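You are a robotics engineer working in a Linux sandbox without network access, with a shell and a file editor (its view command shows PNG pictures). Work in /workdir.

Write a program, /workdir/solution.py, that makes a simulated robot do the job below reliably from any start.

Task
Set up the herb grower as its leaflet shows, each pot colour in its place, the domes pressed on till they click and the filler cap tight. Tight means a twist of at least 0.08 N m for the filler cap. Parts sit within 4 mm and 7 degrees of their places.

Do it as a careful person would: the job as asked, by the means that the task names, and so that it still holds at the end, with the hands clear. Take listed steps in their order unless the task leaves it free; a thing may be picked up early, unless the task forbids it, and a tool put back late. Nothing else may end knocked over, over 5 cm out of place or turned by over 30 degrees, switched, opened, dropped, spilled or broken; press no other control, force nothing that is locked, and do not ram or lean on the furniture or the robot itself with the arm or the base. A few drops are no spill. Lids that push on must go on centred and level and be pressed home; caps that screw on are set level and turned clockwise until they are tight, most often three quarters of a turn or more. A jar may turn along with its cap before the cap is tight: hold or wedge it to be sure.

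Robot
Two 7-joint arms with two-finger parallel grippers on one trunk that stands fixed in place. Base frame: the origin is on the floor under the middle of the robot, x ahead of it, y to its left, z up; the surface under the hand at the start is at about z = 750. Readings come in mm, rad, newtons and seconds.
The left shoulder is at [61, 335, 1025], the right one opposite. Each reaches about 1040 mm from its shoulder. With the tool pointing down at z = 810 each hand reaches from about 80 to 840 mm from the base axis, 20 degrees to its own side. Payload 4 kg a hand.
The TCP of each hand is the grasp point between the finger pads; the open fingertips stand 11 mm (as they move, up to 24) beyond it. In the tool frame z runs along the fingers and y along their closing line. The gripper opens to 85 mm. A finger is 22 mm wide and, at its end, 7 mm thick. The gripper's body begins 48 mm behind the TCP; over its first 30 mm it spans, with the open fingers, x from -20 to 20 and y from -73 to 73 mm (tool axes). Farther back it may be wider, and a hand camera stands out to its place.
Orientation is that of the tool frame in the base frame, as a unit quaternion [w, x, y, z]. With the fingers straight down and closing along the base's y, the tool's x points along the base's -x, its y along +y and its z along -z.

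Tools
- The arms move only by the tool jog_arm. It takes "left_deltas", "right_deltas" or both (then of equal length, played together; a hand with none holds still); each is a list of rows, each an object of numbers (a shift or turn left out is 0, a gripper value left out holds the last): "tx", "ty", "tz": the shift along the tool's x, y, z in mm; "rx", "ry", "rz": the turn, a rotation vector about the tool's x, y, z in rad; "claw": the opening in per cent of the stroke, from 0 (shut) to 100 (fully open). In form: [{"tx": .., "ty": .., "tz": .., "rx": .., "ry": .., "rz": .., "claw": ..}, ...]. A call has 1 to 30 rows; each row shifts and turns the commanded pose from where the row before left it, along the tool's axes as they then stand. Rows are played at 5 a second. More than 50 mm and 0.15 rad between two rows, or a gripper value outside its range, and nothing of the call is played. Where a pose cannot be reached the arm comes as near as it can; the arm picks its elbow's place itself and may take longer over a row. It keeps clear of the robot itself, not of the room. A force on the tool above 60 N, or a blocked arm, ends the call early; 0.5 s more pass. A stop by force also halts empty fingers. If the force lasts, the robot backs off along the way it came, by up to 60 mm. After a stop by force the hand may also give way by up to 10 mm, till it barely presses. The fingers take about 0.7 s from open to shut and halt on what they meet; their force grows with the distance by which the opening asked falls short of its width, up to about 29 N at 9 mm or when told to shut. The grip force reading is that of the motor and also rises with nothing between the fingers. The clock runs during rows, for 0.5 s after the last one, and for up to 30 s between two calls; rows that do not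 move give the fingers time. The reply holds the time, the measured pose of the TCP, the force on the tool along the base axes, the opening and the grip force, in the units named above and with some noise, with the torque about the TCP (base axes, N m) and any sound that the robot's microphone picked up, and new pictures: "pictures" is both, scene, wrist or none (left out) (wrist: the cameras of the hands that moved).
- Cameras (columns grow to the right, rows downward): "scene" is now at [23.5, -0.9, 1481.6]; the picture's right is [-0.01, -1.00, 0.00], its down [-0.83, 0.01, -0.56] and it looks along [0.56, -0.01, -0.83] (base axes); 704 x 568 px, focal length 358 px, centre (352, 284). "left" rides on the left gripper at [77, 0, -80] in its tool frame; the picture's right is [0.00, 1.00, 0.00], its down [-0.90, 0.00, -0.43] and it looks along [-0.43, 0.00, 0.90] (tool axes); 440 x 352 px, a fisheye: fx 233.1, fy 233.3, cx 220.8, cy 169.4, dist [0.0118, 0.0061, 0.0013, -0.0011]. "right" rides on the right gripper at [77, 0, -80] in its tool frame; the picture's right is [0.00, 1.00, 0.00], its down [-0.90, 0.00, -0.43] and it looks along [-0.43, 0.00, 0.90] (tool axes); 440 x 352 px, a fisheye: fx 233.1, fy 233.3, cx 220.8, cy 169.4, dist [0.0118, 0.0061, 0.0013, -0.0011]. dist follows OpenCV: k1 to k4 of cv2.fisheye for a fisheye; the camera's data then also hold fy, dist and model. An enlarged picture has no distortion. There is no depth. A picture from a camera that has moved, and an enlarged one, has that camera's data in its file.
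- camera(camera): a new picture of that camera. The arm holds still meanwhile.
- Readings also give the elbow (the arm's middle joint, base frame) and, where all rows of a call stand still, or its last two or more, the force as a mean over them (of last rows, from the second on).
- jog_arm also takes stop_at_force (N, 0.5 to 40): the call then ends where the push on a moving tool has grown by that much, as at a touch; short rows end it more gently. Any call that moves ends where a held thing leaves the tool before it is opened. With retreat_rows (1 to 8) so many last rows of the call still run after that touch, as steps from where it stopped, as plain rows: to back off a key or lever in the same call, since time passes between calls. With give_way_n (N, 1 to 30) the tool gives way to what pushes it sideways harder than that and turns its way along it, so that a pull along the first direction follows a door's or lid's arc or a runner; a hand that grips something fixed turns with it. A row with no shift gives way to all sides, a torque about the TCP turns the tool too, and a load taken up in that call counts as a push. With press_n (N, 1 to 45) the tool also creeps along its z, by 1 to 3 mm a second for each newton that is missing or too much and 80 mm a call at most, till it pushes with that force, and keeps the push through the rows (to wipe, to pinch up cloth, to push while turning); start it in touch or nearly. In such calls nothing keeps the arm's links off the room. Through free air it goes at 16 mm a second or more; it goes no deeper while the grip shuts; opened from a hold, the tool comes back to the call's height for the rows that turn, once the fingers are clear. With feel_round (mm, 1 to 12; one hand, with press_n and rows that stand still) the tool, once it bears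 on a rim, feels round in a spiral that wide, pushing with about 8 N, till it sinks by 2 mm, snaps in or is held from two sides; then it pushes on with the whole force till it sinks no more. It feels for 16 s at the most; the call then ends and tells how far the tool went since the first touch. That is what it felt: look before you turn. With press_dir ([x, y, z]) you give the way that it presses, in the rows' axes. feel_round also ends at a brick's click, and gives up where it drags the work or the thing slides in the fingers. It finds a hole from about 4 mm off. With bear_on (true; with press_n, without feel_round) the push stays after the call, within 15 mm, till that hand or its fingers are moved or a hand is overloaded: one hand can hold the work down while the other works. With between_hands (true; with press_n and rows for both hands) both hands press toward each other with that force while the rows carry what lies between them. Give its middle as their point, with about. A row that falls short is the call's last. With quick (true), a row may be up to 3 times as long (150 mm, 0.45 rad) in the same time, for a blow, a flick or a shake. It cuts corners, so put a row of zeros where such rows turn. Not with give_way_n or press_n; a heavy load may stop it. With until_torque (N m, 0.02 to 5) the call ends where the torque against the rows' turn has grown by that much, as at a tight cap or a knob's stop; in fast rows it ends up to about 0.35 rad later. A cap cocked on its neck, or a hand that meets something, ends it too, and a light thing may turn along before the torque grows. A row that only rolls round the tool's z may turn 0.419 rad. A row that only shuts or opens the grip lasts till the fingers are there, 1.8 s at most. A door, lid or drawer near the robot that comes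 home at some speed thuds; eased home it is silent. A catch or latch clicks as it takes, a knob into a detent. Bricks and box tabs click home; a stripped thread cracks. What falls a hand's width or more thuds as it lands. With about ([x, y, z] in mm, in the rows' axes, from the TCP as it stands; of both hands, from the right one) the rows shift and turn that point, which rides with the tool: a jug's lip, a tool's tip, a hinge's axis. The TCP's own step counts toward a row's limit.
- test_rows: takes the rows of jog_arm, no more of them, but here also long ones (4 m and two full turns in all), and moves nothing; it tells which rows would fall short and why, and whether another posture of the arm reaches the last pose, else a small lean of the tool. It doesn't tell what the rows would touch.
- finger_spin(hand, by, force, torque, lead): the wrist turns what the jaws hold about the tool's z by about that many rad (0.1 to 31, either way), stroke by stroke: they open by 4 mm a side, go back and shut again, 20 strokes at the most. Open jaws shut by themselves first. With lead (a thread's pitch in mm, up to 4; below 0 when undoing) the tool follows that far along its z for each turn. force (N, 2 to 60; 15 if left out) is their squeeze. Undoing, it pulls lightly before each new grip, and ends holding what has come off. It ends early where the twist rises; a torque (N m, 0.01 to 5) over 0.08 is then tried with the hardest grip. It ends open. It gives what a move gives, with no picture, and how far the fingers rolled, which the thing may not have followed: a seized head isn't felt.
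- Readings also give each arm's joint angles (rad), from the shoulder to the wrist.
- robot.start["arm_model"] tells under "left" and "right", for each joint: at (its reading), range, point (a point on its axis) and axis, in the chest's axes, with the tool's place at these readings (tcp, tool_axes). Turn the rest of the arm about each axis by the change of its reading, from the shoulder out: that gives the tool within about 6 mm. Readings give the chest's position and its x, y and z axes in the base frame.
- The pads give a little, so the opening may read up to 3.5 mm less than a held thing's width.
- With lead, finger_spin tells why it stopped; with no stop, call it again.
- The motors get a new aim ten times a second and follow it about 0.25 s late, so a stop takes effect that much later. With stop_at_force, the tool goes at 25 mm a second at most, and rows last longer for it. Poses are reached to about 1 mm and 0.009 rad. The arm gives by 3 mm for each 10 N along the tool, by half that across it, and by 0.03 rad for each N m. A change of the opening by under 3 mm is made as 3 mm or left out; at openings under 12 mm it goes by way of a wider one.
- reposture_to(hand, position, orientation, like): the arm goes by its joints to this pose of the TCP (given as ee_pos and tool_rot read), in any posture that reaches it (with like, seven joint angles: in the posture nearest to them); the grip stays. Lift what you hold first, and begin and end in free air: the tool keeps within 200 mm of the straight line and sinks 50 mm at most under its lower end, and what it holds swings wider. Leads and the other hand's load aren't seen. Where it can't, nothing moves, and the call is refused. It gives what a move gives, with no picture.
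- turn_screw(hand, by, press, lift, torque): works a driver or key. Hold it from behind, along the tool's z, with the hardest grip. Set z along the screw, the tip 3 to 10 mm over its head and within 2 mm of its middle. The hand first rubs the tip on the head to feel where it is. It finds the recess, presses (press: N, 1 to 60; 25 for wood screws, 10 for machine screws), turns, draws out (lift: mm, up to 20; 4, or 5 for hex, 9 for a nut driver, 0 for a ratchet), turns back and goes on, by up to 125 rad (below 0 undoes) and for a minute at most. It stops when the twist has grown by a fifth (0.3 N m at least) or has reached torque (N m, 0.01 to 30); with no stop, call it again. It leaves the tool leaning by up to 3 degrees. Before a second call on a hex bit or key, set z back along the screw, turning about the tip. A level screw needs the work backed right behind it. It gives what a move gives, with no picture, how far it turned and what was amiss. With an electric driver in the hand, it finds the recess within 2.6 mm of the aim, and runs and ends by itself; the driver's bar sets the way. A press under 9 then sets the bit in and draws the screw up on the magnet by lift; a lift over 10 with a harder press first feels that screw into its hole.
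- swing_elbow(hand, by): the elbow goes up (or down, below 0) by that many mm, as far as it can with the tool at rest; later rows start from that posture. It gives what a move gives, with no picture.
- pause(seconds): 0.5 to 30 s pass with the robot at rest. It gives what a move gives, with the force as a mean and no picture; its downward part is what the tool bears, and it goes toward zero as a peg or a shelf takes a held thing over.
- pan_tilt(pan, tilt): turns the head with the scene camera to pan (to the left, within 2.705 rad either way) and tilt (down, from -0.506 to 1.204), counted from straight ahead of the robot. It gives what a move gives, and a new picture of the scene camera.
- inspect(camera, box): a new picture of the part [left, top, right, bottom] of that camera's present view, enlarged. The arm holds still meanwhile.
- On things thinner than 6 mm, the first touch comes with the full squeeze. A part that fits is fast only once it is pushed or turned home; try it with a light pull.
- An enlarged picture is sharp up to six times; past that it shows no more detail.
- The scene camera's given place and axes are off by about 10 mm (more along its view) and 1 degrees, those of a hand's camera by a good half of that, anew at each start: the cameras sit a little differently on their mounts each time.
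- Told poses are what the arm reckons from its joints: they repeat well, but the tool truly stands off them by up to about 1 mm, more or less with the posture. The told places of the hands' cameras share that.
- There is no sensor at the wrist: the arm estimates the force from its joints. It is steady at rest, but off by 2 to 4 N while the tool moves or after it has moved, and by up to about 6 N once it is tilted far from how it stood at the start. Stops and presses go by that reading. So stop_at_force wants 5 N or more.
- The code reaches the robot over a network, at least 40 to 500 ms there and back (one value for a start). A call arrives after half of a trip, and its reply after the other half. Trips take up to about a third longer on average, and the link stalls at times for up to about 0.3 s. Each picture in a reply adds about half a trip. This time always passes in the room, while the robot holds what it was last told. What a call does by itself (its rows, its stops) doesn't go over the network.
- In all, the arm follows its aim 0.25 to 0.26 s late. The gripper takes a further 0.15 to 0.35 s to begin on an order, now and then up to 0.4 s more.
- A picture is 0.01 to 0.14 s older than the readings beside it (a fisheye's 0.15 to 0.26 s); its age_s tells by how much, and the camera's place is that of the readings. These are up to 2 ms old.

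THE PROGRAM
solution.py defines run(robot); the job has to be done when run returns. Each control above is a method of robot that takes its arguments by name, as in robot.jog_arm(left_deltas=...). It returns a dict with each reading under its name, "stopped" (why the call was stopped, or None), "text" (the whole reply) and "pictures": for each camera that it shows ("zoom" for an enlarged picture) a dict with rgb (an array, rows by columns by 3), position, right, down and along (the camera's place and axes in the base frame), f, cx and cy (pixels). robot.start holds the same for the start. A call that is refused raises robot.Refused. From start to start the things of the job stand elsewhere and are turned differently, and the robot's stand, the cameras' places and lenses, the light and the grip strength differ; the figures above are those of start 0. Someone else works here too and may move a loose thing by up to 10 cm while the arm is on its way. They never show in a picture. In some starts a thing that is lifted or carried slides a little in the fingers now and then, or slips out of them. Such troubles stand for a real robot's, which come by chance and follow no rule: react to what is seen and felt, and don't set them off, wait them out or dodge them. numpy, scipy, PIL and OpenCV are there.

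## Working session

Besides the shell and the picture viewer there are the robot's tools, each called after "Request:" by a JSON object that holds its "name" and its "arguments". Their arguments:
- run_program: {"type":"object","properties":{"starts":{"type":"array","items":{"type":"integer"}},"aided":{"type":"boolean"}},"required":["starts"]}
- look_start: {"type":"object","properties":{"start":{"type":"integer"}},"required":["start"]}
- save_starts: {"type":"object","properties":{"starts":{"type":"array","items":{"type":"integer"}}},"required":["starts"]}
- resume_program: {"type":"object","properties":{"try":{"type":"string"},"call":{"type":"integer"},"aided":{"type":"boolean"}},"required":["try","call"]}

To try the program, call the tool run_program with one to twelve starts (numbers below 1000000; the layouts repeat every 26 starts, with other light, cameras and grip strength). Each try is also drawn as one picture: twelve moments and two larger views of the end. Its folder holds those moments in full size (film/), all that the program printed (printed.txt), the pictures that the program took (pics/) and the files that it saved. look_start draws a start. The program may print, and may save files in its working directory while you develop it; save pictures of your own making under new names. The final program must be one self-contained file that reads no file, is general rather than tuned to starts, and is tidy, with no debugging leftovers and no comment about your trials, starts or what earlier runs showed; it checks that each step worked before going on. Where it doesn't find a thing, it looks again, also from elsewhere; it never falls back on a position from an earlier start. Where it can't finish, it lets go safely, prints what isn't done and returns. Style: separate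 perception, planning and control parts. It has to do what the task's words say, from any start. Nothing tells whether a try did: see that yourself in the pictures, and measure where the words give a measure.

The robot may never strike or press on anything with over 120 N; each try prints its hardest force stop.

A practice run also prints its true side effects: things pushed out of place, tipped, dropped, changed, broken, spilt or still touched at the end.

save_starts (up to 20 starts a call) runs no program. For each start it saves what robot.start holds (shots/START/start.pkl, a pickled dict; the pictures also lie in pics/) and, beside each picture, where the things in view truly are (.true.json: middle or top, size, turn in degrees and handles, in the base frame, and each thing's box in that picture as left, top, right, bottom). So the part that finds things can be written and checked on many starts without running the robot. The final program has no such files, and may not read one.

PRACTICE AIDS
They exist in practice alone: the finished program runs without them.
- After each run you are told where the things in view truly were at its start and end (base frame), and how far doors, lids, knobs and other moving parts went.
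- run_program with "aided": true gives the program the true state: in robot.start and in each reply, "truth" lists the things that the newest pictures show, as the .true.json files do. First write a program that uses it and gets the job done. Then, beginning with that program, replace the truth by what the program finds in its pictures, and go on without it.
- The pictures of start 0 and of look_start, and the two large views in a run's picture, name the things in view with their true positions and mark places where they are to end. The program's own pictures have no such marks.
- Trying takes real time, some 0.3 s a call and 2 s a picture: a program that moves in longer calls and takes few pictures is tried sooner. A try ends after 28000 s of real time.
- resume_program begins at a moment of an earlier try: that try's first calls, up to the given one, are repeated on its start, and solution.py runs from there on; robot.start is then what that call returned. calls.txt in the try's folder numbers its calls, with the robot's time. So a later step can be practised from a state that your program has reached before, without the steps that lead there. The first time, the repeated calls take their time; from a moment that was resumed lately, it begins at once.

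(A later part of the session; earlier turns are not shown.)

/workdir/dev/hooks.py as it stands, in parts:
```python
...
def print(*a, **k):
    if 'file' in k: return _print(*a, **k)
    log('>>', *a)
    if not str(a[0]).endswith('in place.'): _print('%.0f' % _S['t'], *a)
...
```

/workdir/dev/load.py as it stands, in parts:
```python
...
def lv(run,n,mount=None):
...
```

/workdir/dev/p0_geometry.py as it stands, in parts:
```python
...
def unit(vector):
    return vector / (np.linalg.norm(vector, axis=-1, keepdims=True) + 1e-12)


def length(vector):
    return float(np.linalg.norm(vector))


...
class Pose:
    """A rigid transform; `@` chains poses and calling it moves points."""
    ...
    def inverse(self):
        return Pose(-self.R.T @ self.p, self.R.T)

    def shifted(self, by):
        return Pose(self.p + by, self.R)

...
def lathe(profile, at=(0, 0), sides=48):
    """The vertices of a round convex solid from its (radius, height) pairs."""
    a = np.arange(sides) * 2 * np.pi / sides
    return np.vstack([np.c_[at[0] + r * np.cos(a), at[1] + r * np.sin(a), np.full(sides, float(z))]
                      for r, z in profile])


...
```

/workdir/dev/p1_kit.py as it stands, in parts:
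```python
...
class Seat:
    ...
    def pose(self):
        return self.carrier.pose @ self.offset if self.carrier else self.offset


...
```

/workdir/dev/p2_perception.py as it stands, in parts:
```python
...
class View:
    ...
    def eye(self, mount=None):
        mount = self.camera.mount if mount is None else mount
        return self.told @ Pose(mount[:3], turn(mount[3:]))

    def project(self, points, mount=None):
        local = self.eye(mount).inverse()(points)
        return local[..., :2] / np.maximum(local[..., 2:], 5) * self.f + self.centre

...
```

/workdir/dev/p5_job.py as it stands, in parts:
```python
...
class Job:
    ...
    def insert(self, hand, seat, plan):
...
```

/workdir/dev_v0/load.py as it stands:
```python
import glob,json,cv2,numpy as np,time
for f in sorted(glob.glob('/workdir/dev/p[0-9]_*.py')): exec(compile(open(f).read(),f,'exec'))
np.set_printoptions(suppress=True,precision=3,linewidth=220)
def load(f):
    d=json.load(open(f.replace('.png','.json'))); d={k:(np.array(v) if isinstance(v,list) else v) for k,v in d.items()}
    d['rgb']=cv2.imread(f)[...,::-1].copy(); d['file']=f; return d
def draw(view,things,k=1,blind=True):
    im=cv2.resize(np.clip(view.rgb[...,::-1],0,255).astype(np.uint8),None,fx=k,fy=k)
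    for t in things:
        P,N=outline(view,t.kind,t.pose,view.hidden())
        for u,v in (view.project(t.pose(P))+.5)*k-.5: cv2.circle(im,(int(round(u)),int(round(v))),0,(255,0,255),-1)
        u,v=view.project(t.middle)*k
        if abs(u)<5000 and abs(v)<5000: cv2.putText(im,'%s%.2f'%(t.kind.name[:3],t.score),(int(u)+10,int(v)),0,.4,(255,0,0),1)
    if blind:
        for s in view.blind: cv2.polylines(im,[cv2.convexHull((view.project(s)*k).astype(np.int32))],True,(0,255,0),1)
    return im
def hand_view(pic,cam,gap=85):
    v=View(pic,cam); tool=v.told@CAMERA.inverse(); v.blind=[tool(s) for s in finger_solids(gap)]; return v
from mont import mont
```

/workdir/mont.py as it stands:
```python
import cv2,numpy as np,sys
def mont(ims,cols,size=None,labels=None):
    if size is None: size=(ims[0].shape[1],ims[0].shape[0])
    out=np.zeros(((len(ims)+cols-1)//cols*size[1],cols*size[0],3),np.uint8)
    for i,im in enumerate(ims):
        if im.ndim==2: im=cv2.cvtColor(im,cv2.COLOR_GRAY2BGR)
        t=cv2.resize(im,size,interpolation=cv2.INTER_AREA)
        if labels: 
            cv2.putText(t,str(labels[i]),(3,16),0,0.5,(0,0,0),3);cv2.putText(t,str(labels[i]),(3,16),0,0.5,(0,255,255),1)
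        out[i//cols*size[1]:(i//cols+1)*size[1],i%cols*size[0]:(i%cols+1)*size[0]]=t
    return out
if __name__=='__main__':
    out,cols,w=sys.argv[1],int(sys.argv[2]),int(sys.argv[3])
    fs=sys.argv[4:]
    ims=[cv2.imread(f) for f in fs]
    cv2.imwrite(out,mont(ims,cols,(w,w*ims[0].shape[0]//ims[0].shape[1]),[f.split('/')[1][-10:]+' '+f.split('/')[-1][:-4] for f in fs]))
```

View /workdir/tmp/a.png

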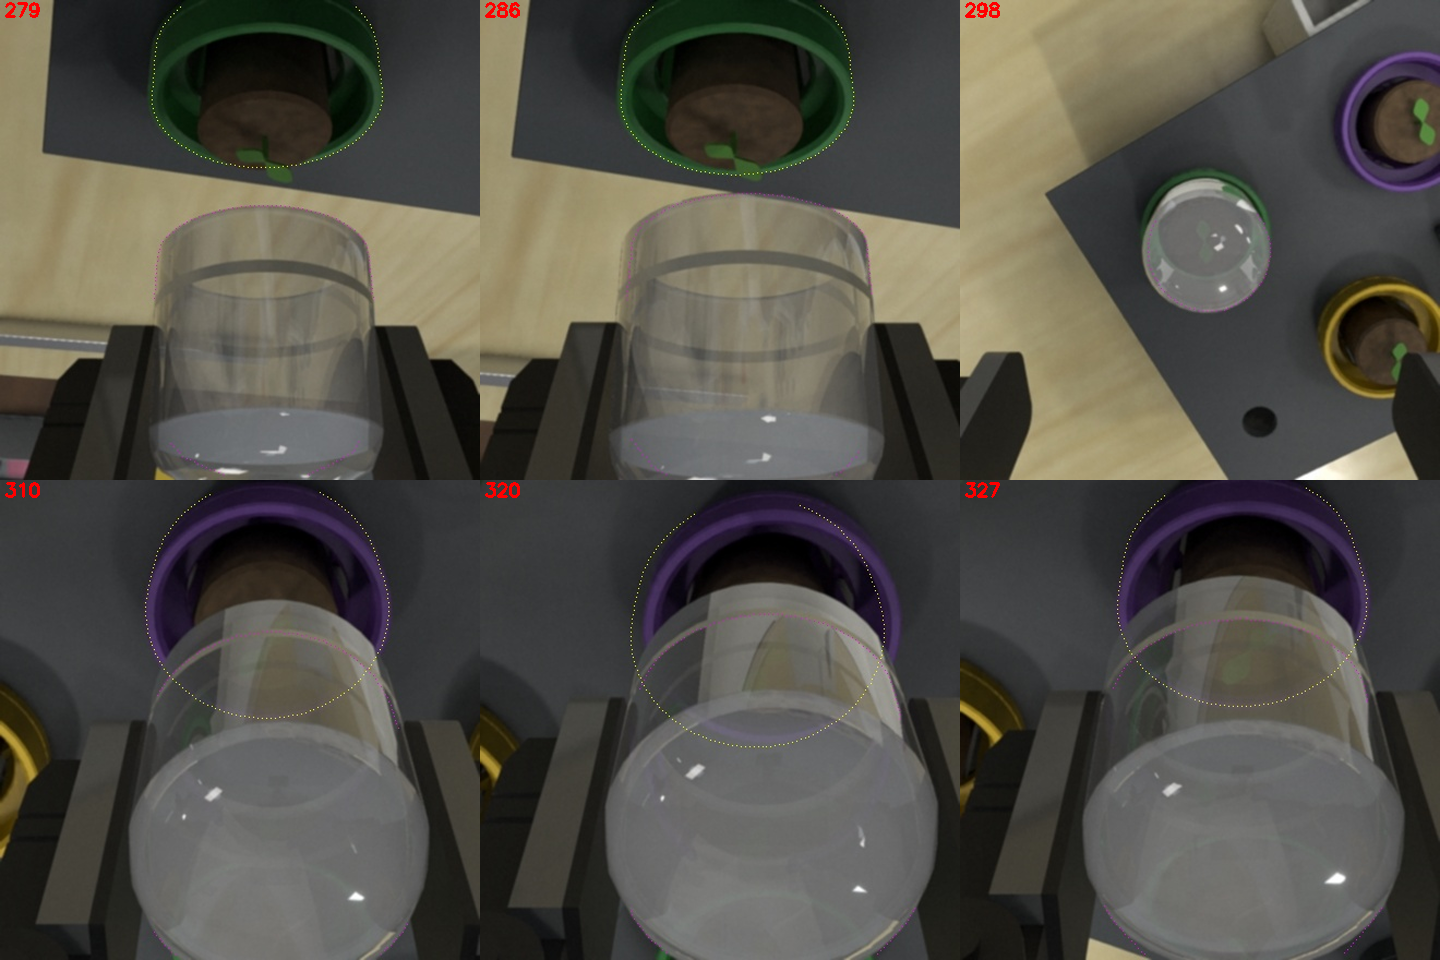

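```bash
cd /workdir && grep -h "fit .* dome\|fit .* pot q.*moved" runs/010_start2/log.txt | cut -c1-130 | tail -22; cat > t6.py <<'EOF'
import sys; sys.path.insert(0,'dev')
exec(open('dev/load.py').read())
ims=[]
for run,n in (('010_start0',279),('010_start0',310),('010_start0',78),('010_start0',158)):
    v=lv(run,n); print(v.shape,v.f, v.eye().inverse()(v.load.middle))
    im=cv2.resize(v.raw[...,::-1],None,fx=1.7,fy=1.7,interpolation=cv2.INTER_CUBIC)
    im=np.clip(255*(im/255.)**0.7,0,255).astype(np.uint8)
    c=np.zeros((750,750,3),np.uint8); im=im[:750,:750]; c[:im.shape[0],:im.shape[1]]=im; ims.append(c)
cv2.imwrite('tmp/a.png',np.vstack([np.hstack(ims[:2]),np.hstack(ims[2:])]))
EOF
python3 t6.py
```

```text
 183.2     fit 118 yellow pot q 0.44 moved [ 2.5 -0.9 -2.1] [0.1 0.5 0. ] true-err [ 2.4 -1.3 -1.6] tilt 0 yaw 159.0
 192.4     fit 126 yellow pot q 0.97 moved [-1.  -0.3  2.2] [0.3 0.2 0. ] true-err [-0.8 -0.7  1.3] tilt 0 yaw 158.0
 213.0     fit 139 yellow pot q 0.55 moved [-0.7  0.6 -1.3] [-1.4 -0.3  0. ] true-err [-1.   0.7 -1.6] tilt 1 yaw -75.0
 221.9     fit 147 yellow pot q 0.98 moved [ 1.2 -1.1  1.6] [-0.  -0.1 -0. ] true-err [-0.3 -0.6  0.7] tilt 0 yaw -73.0
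 238.8     fit 158 green pot q 0.40 moved [-0.5 -1.5 -1.1] [-0.   0.1 -0. ] true-err [-0.1 -1.9 -1.4] tilt 1 yaw 163.0
 248.1     fit 166 green pot q 0.84 moved [-0.3 -0.1  1.1] [-0.1 -0.2  0. ] true-err [ 0.4 -0.6  0.2] tilt 0 yaw 165.0
 268.2     fit 179 green pot q 0.63 moved [ 0.3 -0.7  0. ] [ 0.  0. -0.] true-err [ 0.2 -0.1 -0.9] tilt 0 yaw 88.0
 295.0     fit 199 purple pot q 0.63 moved [-0.2 -0.2  0. ] [0. 0. 0.] true-err [-0.1  0.4 -0.9] tilt 0 yaw 162.0
 319.2     fit 218 yellow pot q 0.64 moved [-1.1 -0.2  0. ] [-0. -0.  0.] true-err [-0.9 -0.6 -0.9] tilt 0 yaw 158.0
 344.4     fit 237 yellow pot q 1.00 moved [ 1.  -1.4  0. ] [0. 0. 0.] true-err [-0.4 -0.9 -0.9] tilt 0 yaw -73.0
 370.4     fit 256 green pot q 0.63 moved [-1.3 -0.5  0. ] [-0. -0. -0.] true-err [-0.7 -1.  -0.9] tilt 0 yaw 165.0
 395.3     fit 275 dome q 0.65 moved [2.3 2.5 3.6] [ 0.4 -0.4  0. ] true-err [0.9 0.3 3.6] tilt 0 yaw -82.0
 395.3     fit 275 green pot q 0.63 moved [ 0.1 -0.6  0. ] [ 0.  0. -0.] true-err [ 0.1  0.1 -0.9] tilt 0 yaw 88.0
 408.8     fit 283 dome q 0.76 moved [-3.9 -4.  -0.7] [ 2.2 -2.2 -0. ] true-err [-3.4 -3.4  0.7] tilt 4 yaw -84.0
 408.8     fit 283 green pot q 0.03 moved [ 0.2 -0.3  0. ] [ 0.  0. -0.] 
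 431.8     fit 295 dome q 0.39 moved [-0.9 -2.1 -0.4] [0.1 0.  0. ] true-err [ 0.1  2.5 -2.3] tilt 0 yaw -84.0
 445.0     fit 306 dome q 0.64 moved [3.4 2.3 5. ] [ 1.6 -2.4 -0. ] 
 445.0     fit 306 purple pot q 0.68 moved [-2.  -2.9  0. ] [ 0. -0. -0.] true-err [ 0.1 -0.3 -0.9] tilt 0 yaw 161.0
 462.3     fit 316 dome q 0.84 moved [-7.  -4.5 -5.2] [ 3.8 -7.1 -0.1] 
 462.3     fit 316 purple pot q 0.07 moved [-0.4  0.   0. ] [ 0. -0.  0.] 
 485.6     fit 323 dome q 0.83 moved [-2.5 -1.5 -1.3] [  8.9 -15.5  -0. ] 
 485.6     fit 323 purple pot q 0.15 moved [-1.   1.4 -0. ] [-0. -0. -0.] 
(440, 440) 694.6 [  3.37  25.65 120.03]
(440, 440) 824.9 [  3.62  30.8  117.46]
(440, 440) 792.4 [  0.79  20.07 125.57]
(440, 440) 735.9 [  1.    31.81 131.69]
```

View /workdir/tmp/a.png

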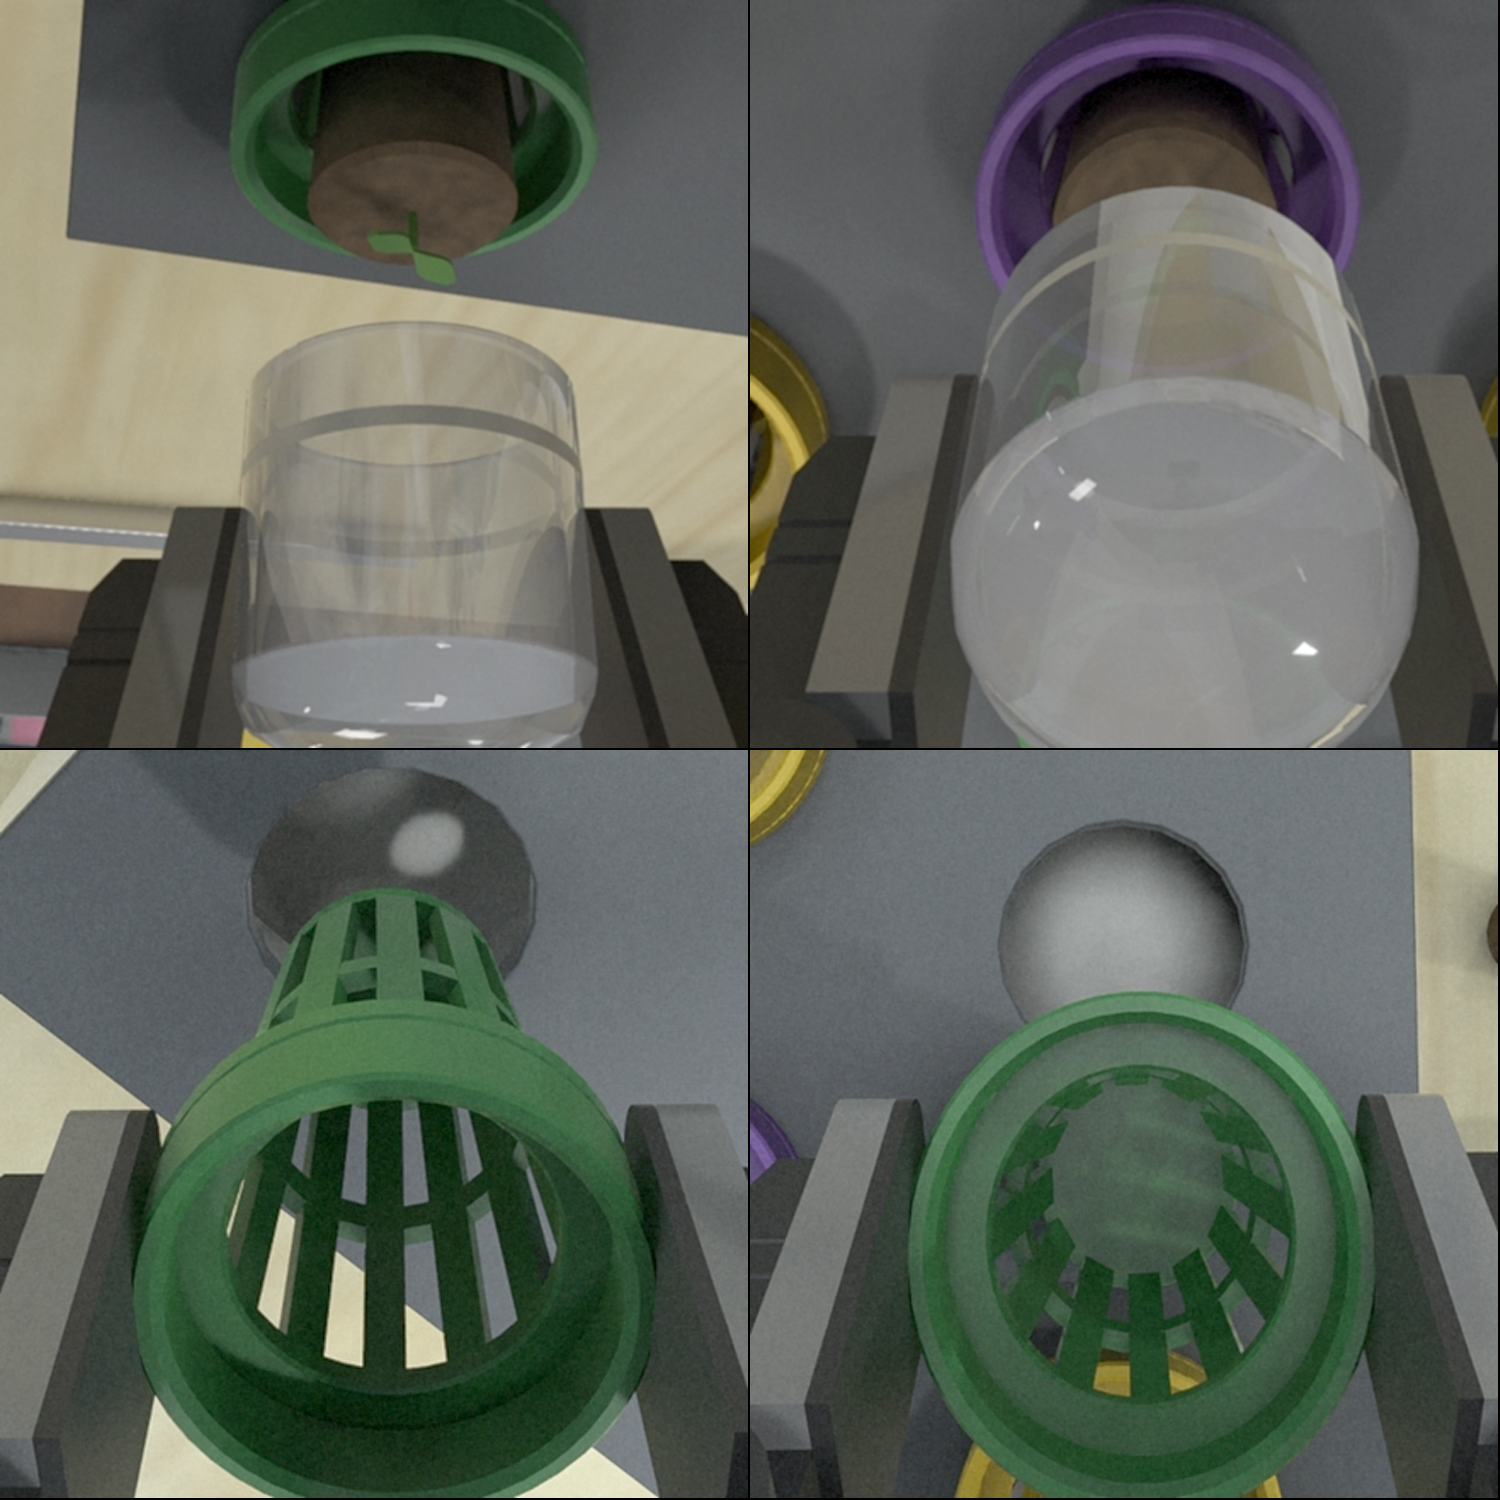

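```bash
cd /workdir && cat > t6.py <<'EOF'
import sys; sys.path.insert(0,'dev')
exec(open('dev/load.py').read())
def tpose(v,thing,name,off):
    T=[t for t in v.truth if name in t['name']]; t=min(T,key=lambda t:length(thing.middle-t['centre'])); print(t)
    return thing.pose.shifted(np.array(t['centre'])+off-thing.middle)
def rings(v,pose,R,k=1.7):
    im=cv2.resize(v.raw[...,::-1],None,fx=k,fy=k,interpolation=cv2.INTER_CUBIC)
    im=np.clip(255*(im/255.)**0.7,0,255).astype(np.uint8)
    for i,(r,z) in enumerate(R):
        col=[(0,0,255),(0,255,255),(255,0,0),(255,0,255),(0,160,0)][i%5]
        for u,w in (v.project(pose(lathe([(r,z)],sides=90)))+.5)*k-.5: cv2.circle(im,(int(round(u)),int(round(w))),1,col,-1)
    c=np.zeros((750,750,3),np.uint8); im=im[:750,:750]; c[:im.shape[0],:im.shape[1]]=im; return c
if __name__=='__main__':
    ims=[]
    for run,n in (('010_start0',279),('010_start0',310)):
        v=lv(run,n); p=tpose(v,v.load,'dome',(-.9,-.7,0))
        ims.append(rings(v,p,[(19,0),(19,8),(19,32),(19,37)]))
    for run,n in (('010_start0',78),('010_start0',158)):
        v=lv(run,n); p=tpose(v,v.load,'pot',(-.9,-.7,0))
        ims.append(rings(v,p,[(13,0),(22,40),(22,51),(19,51)]))
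    cv2.imwrite('tmp/a.png',np.vstack([np.hstack(ims[:2]),np.hstack(ims[2:])]))
EOF
python3 t6.py
```

```text
{'name': 'grow dome', 'centre': [600.0, 36.0, 886.0], 'size': [38.0, 38.0, 37.0], 'yaw': -87.0, 'tilt': 0, 'foot_top_z': [868.0, 905.0]}
{'name': 'grow dome', 'centre': [602.0, -40.0, 887.0], 'size': [38.0, 38.0, 37.0], 'yaw': -118.0, 'tilt': 0, 'foot_top_z': [868.0, 905.0]}
{'name': 'green net pot', 'centre': [599.0, 35.0, 874.0], 'size': [44.0, 44.0, 51.0], 'yaw': -18.0, 'tilt': 0, 'foot_top_z': [848.0, 899.0]}
{'name': 'green net pot', 'centre': [532.0, -50.0, 874.0], 'size': [44.0, 44.0, 51.0], 'yaw': -26.0, 'tilt': 0, 'foot_top_z': [848.0, 900.0]}
```

View /workdir/tmp/a.png

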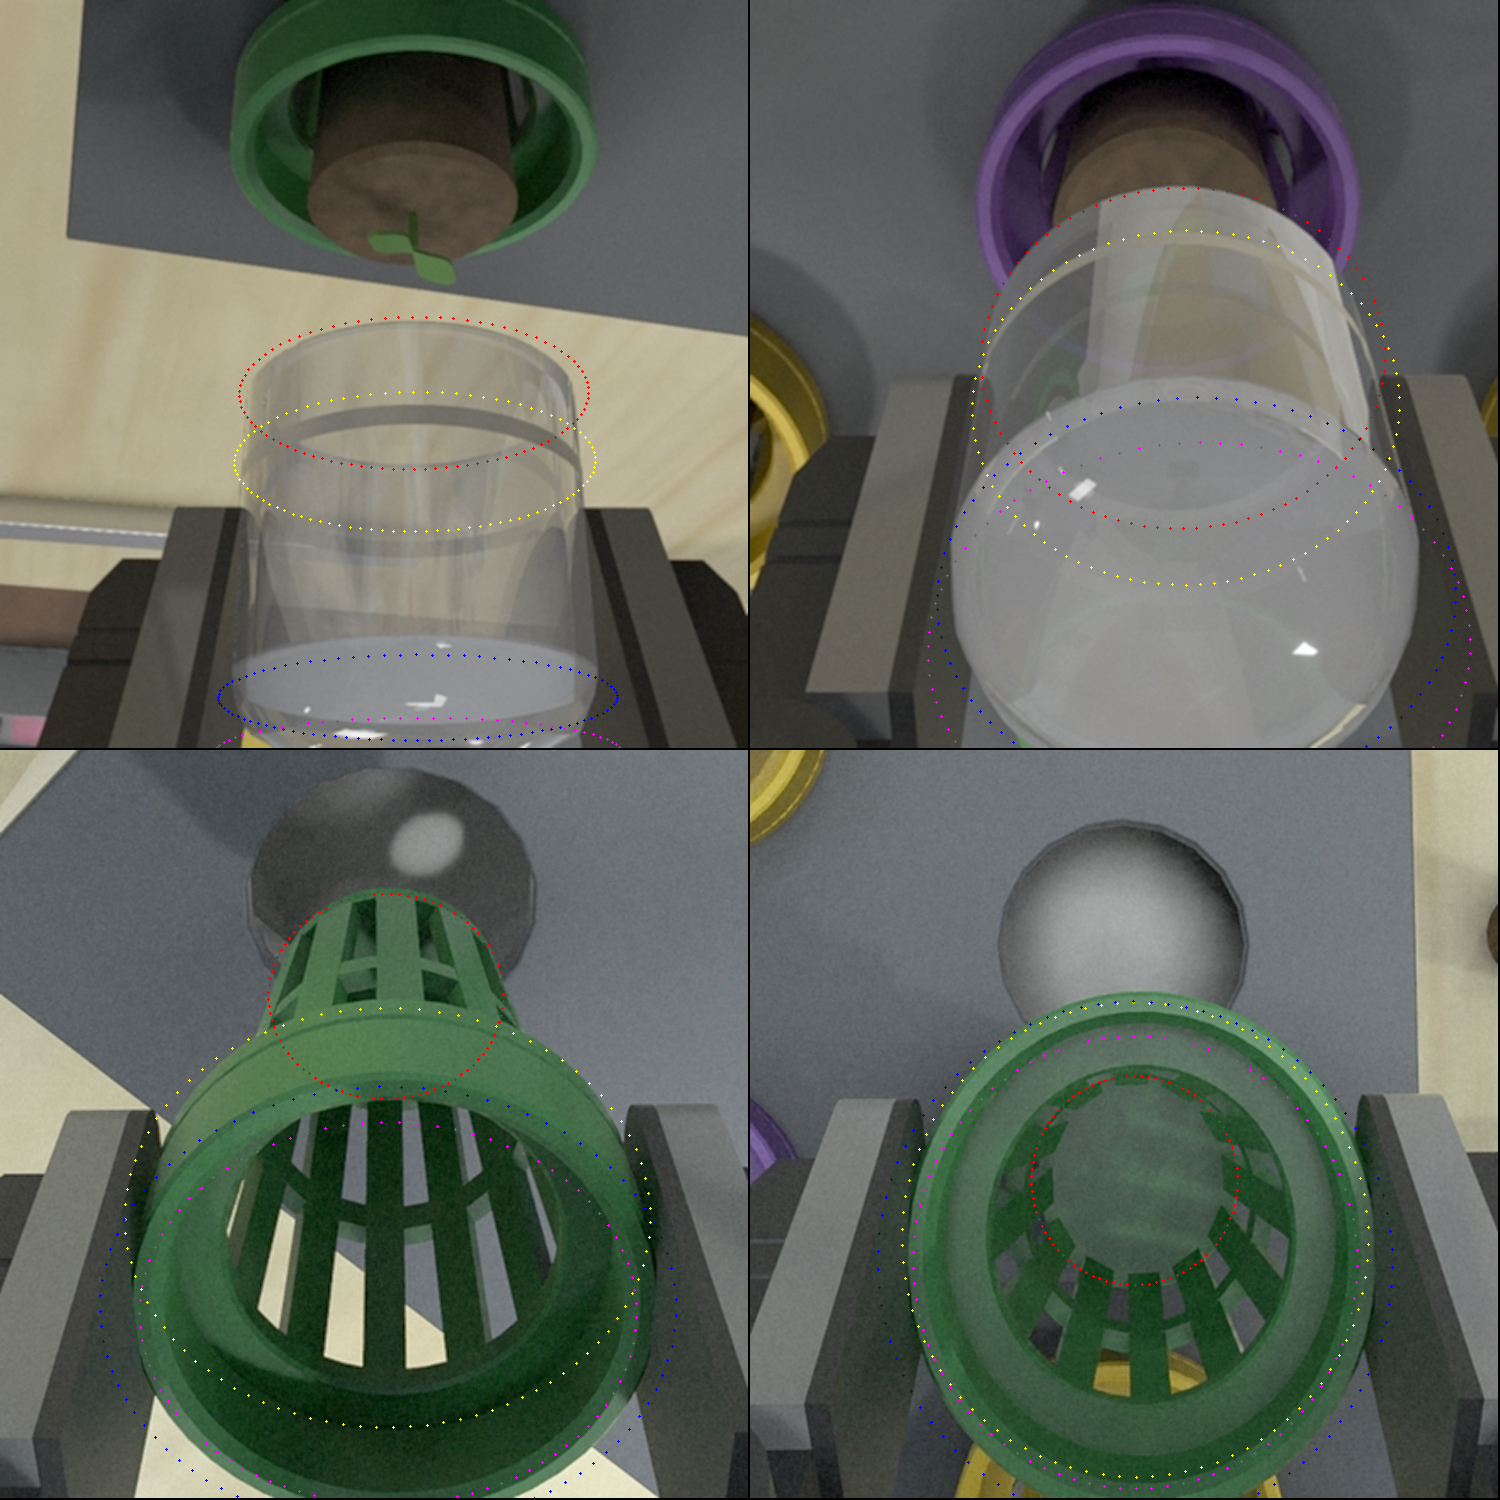

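```bash
cd /workdir && cat > t7.py <<'EOF'
exec(open('t6.py').read().split("if __name__")[0])
# radial-height map: edge strength along the near arc of circles (r,z)
def sq(v,pose,sx,sy):
    c=v.tool.R[:,1]; a=pose.R[:,2]; y=unit(c-a*(a@c)); x=np.cross(y,a)
    return Pose(pose.p,np.c_[x*sx,y*sy,a])
ims=[]
v=lv('010_start0',279); p=tpose(v,v.load,'dome',(-.9,-.7,0.3)); ims.append(rings(v,sq(v,p,1.02,34.4/38),[(19,0),(19,9.5),(19,11.5),(19,30.5),(15,37)]))
v=lv('010_start0',310); p=tpose(v,v.load,'dome',(-.9,-.7,-.4)); ims.append(rings(v,sq(v,p,1.02,35.2/38),[(19,0),(19,9.5),(19,11.5),(19,30.5),(15,37)]))
v=lv('010_start0',78); p=tpose(v,v.load,'pot',(-.9,-.7,0)); ims.append(rings(v,sq(v,p,1.03,40.4/44),[(13,0),(22,39.3),(22,50),(19,51),(15.5,44)]))
v=lv('010_start0',158); p=tpose(v,v.load,'pot',(-.9,-.7,0)); ims.append(rings(v,sq(v,p,1.03,40.4/44),[(13,0),(22,39.3),(22,50),(19,51),(15.5,44)]))
cv2.imwrite('tmp/a.png',np.vstack([np.hstack(ims[:2]),np.hstack(ims[2:])]))
EOF
python3 t7.py
```

```text
{'name': 'grow dome', 'centre': [600.0, 36.0, 886.0], 'size': [38.0, 38.0, 37.0], 'yaw': -87.0, 'tilt': 0, 'foot_top_z': [868.0, 905.0]}
{'name': 'grow dome', 'centre': [602.0, -40.0, 887.0], 'size': [38.0, 38.0, 37.0], 'yaw': -118.0, 'tilt': 0, 'foot_top_z': [868.0, 905.0]}
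{'name': 'green net pot', 'centre': [599.0, 35.0, 874.0], 'size': [44.0, 44.0, 51.0], 'yaw': -18.0, 'tilt': 0, 'foot_top_z': [848.0, 899.0]}
{'name': 'green net pot', 'centre': [532.0, -50.0, 874.0], 'size': [44.0, 44.0, 51.0], 'yaw': -26.0, 'tilt': 0, 'foot_top_z': [848.0, 900.0]}
```

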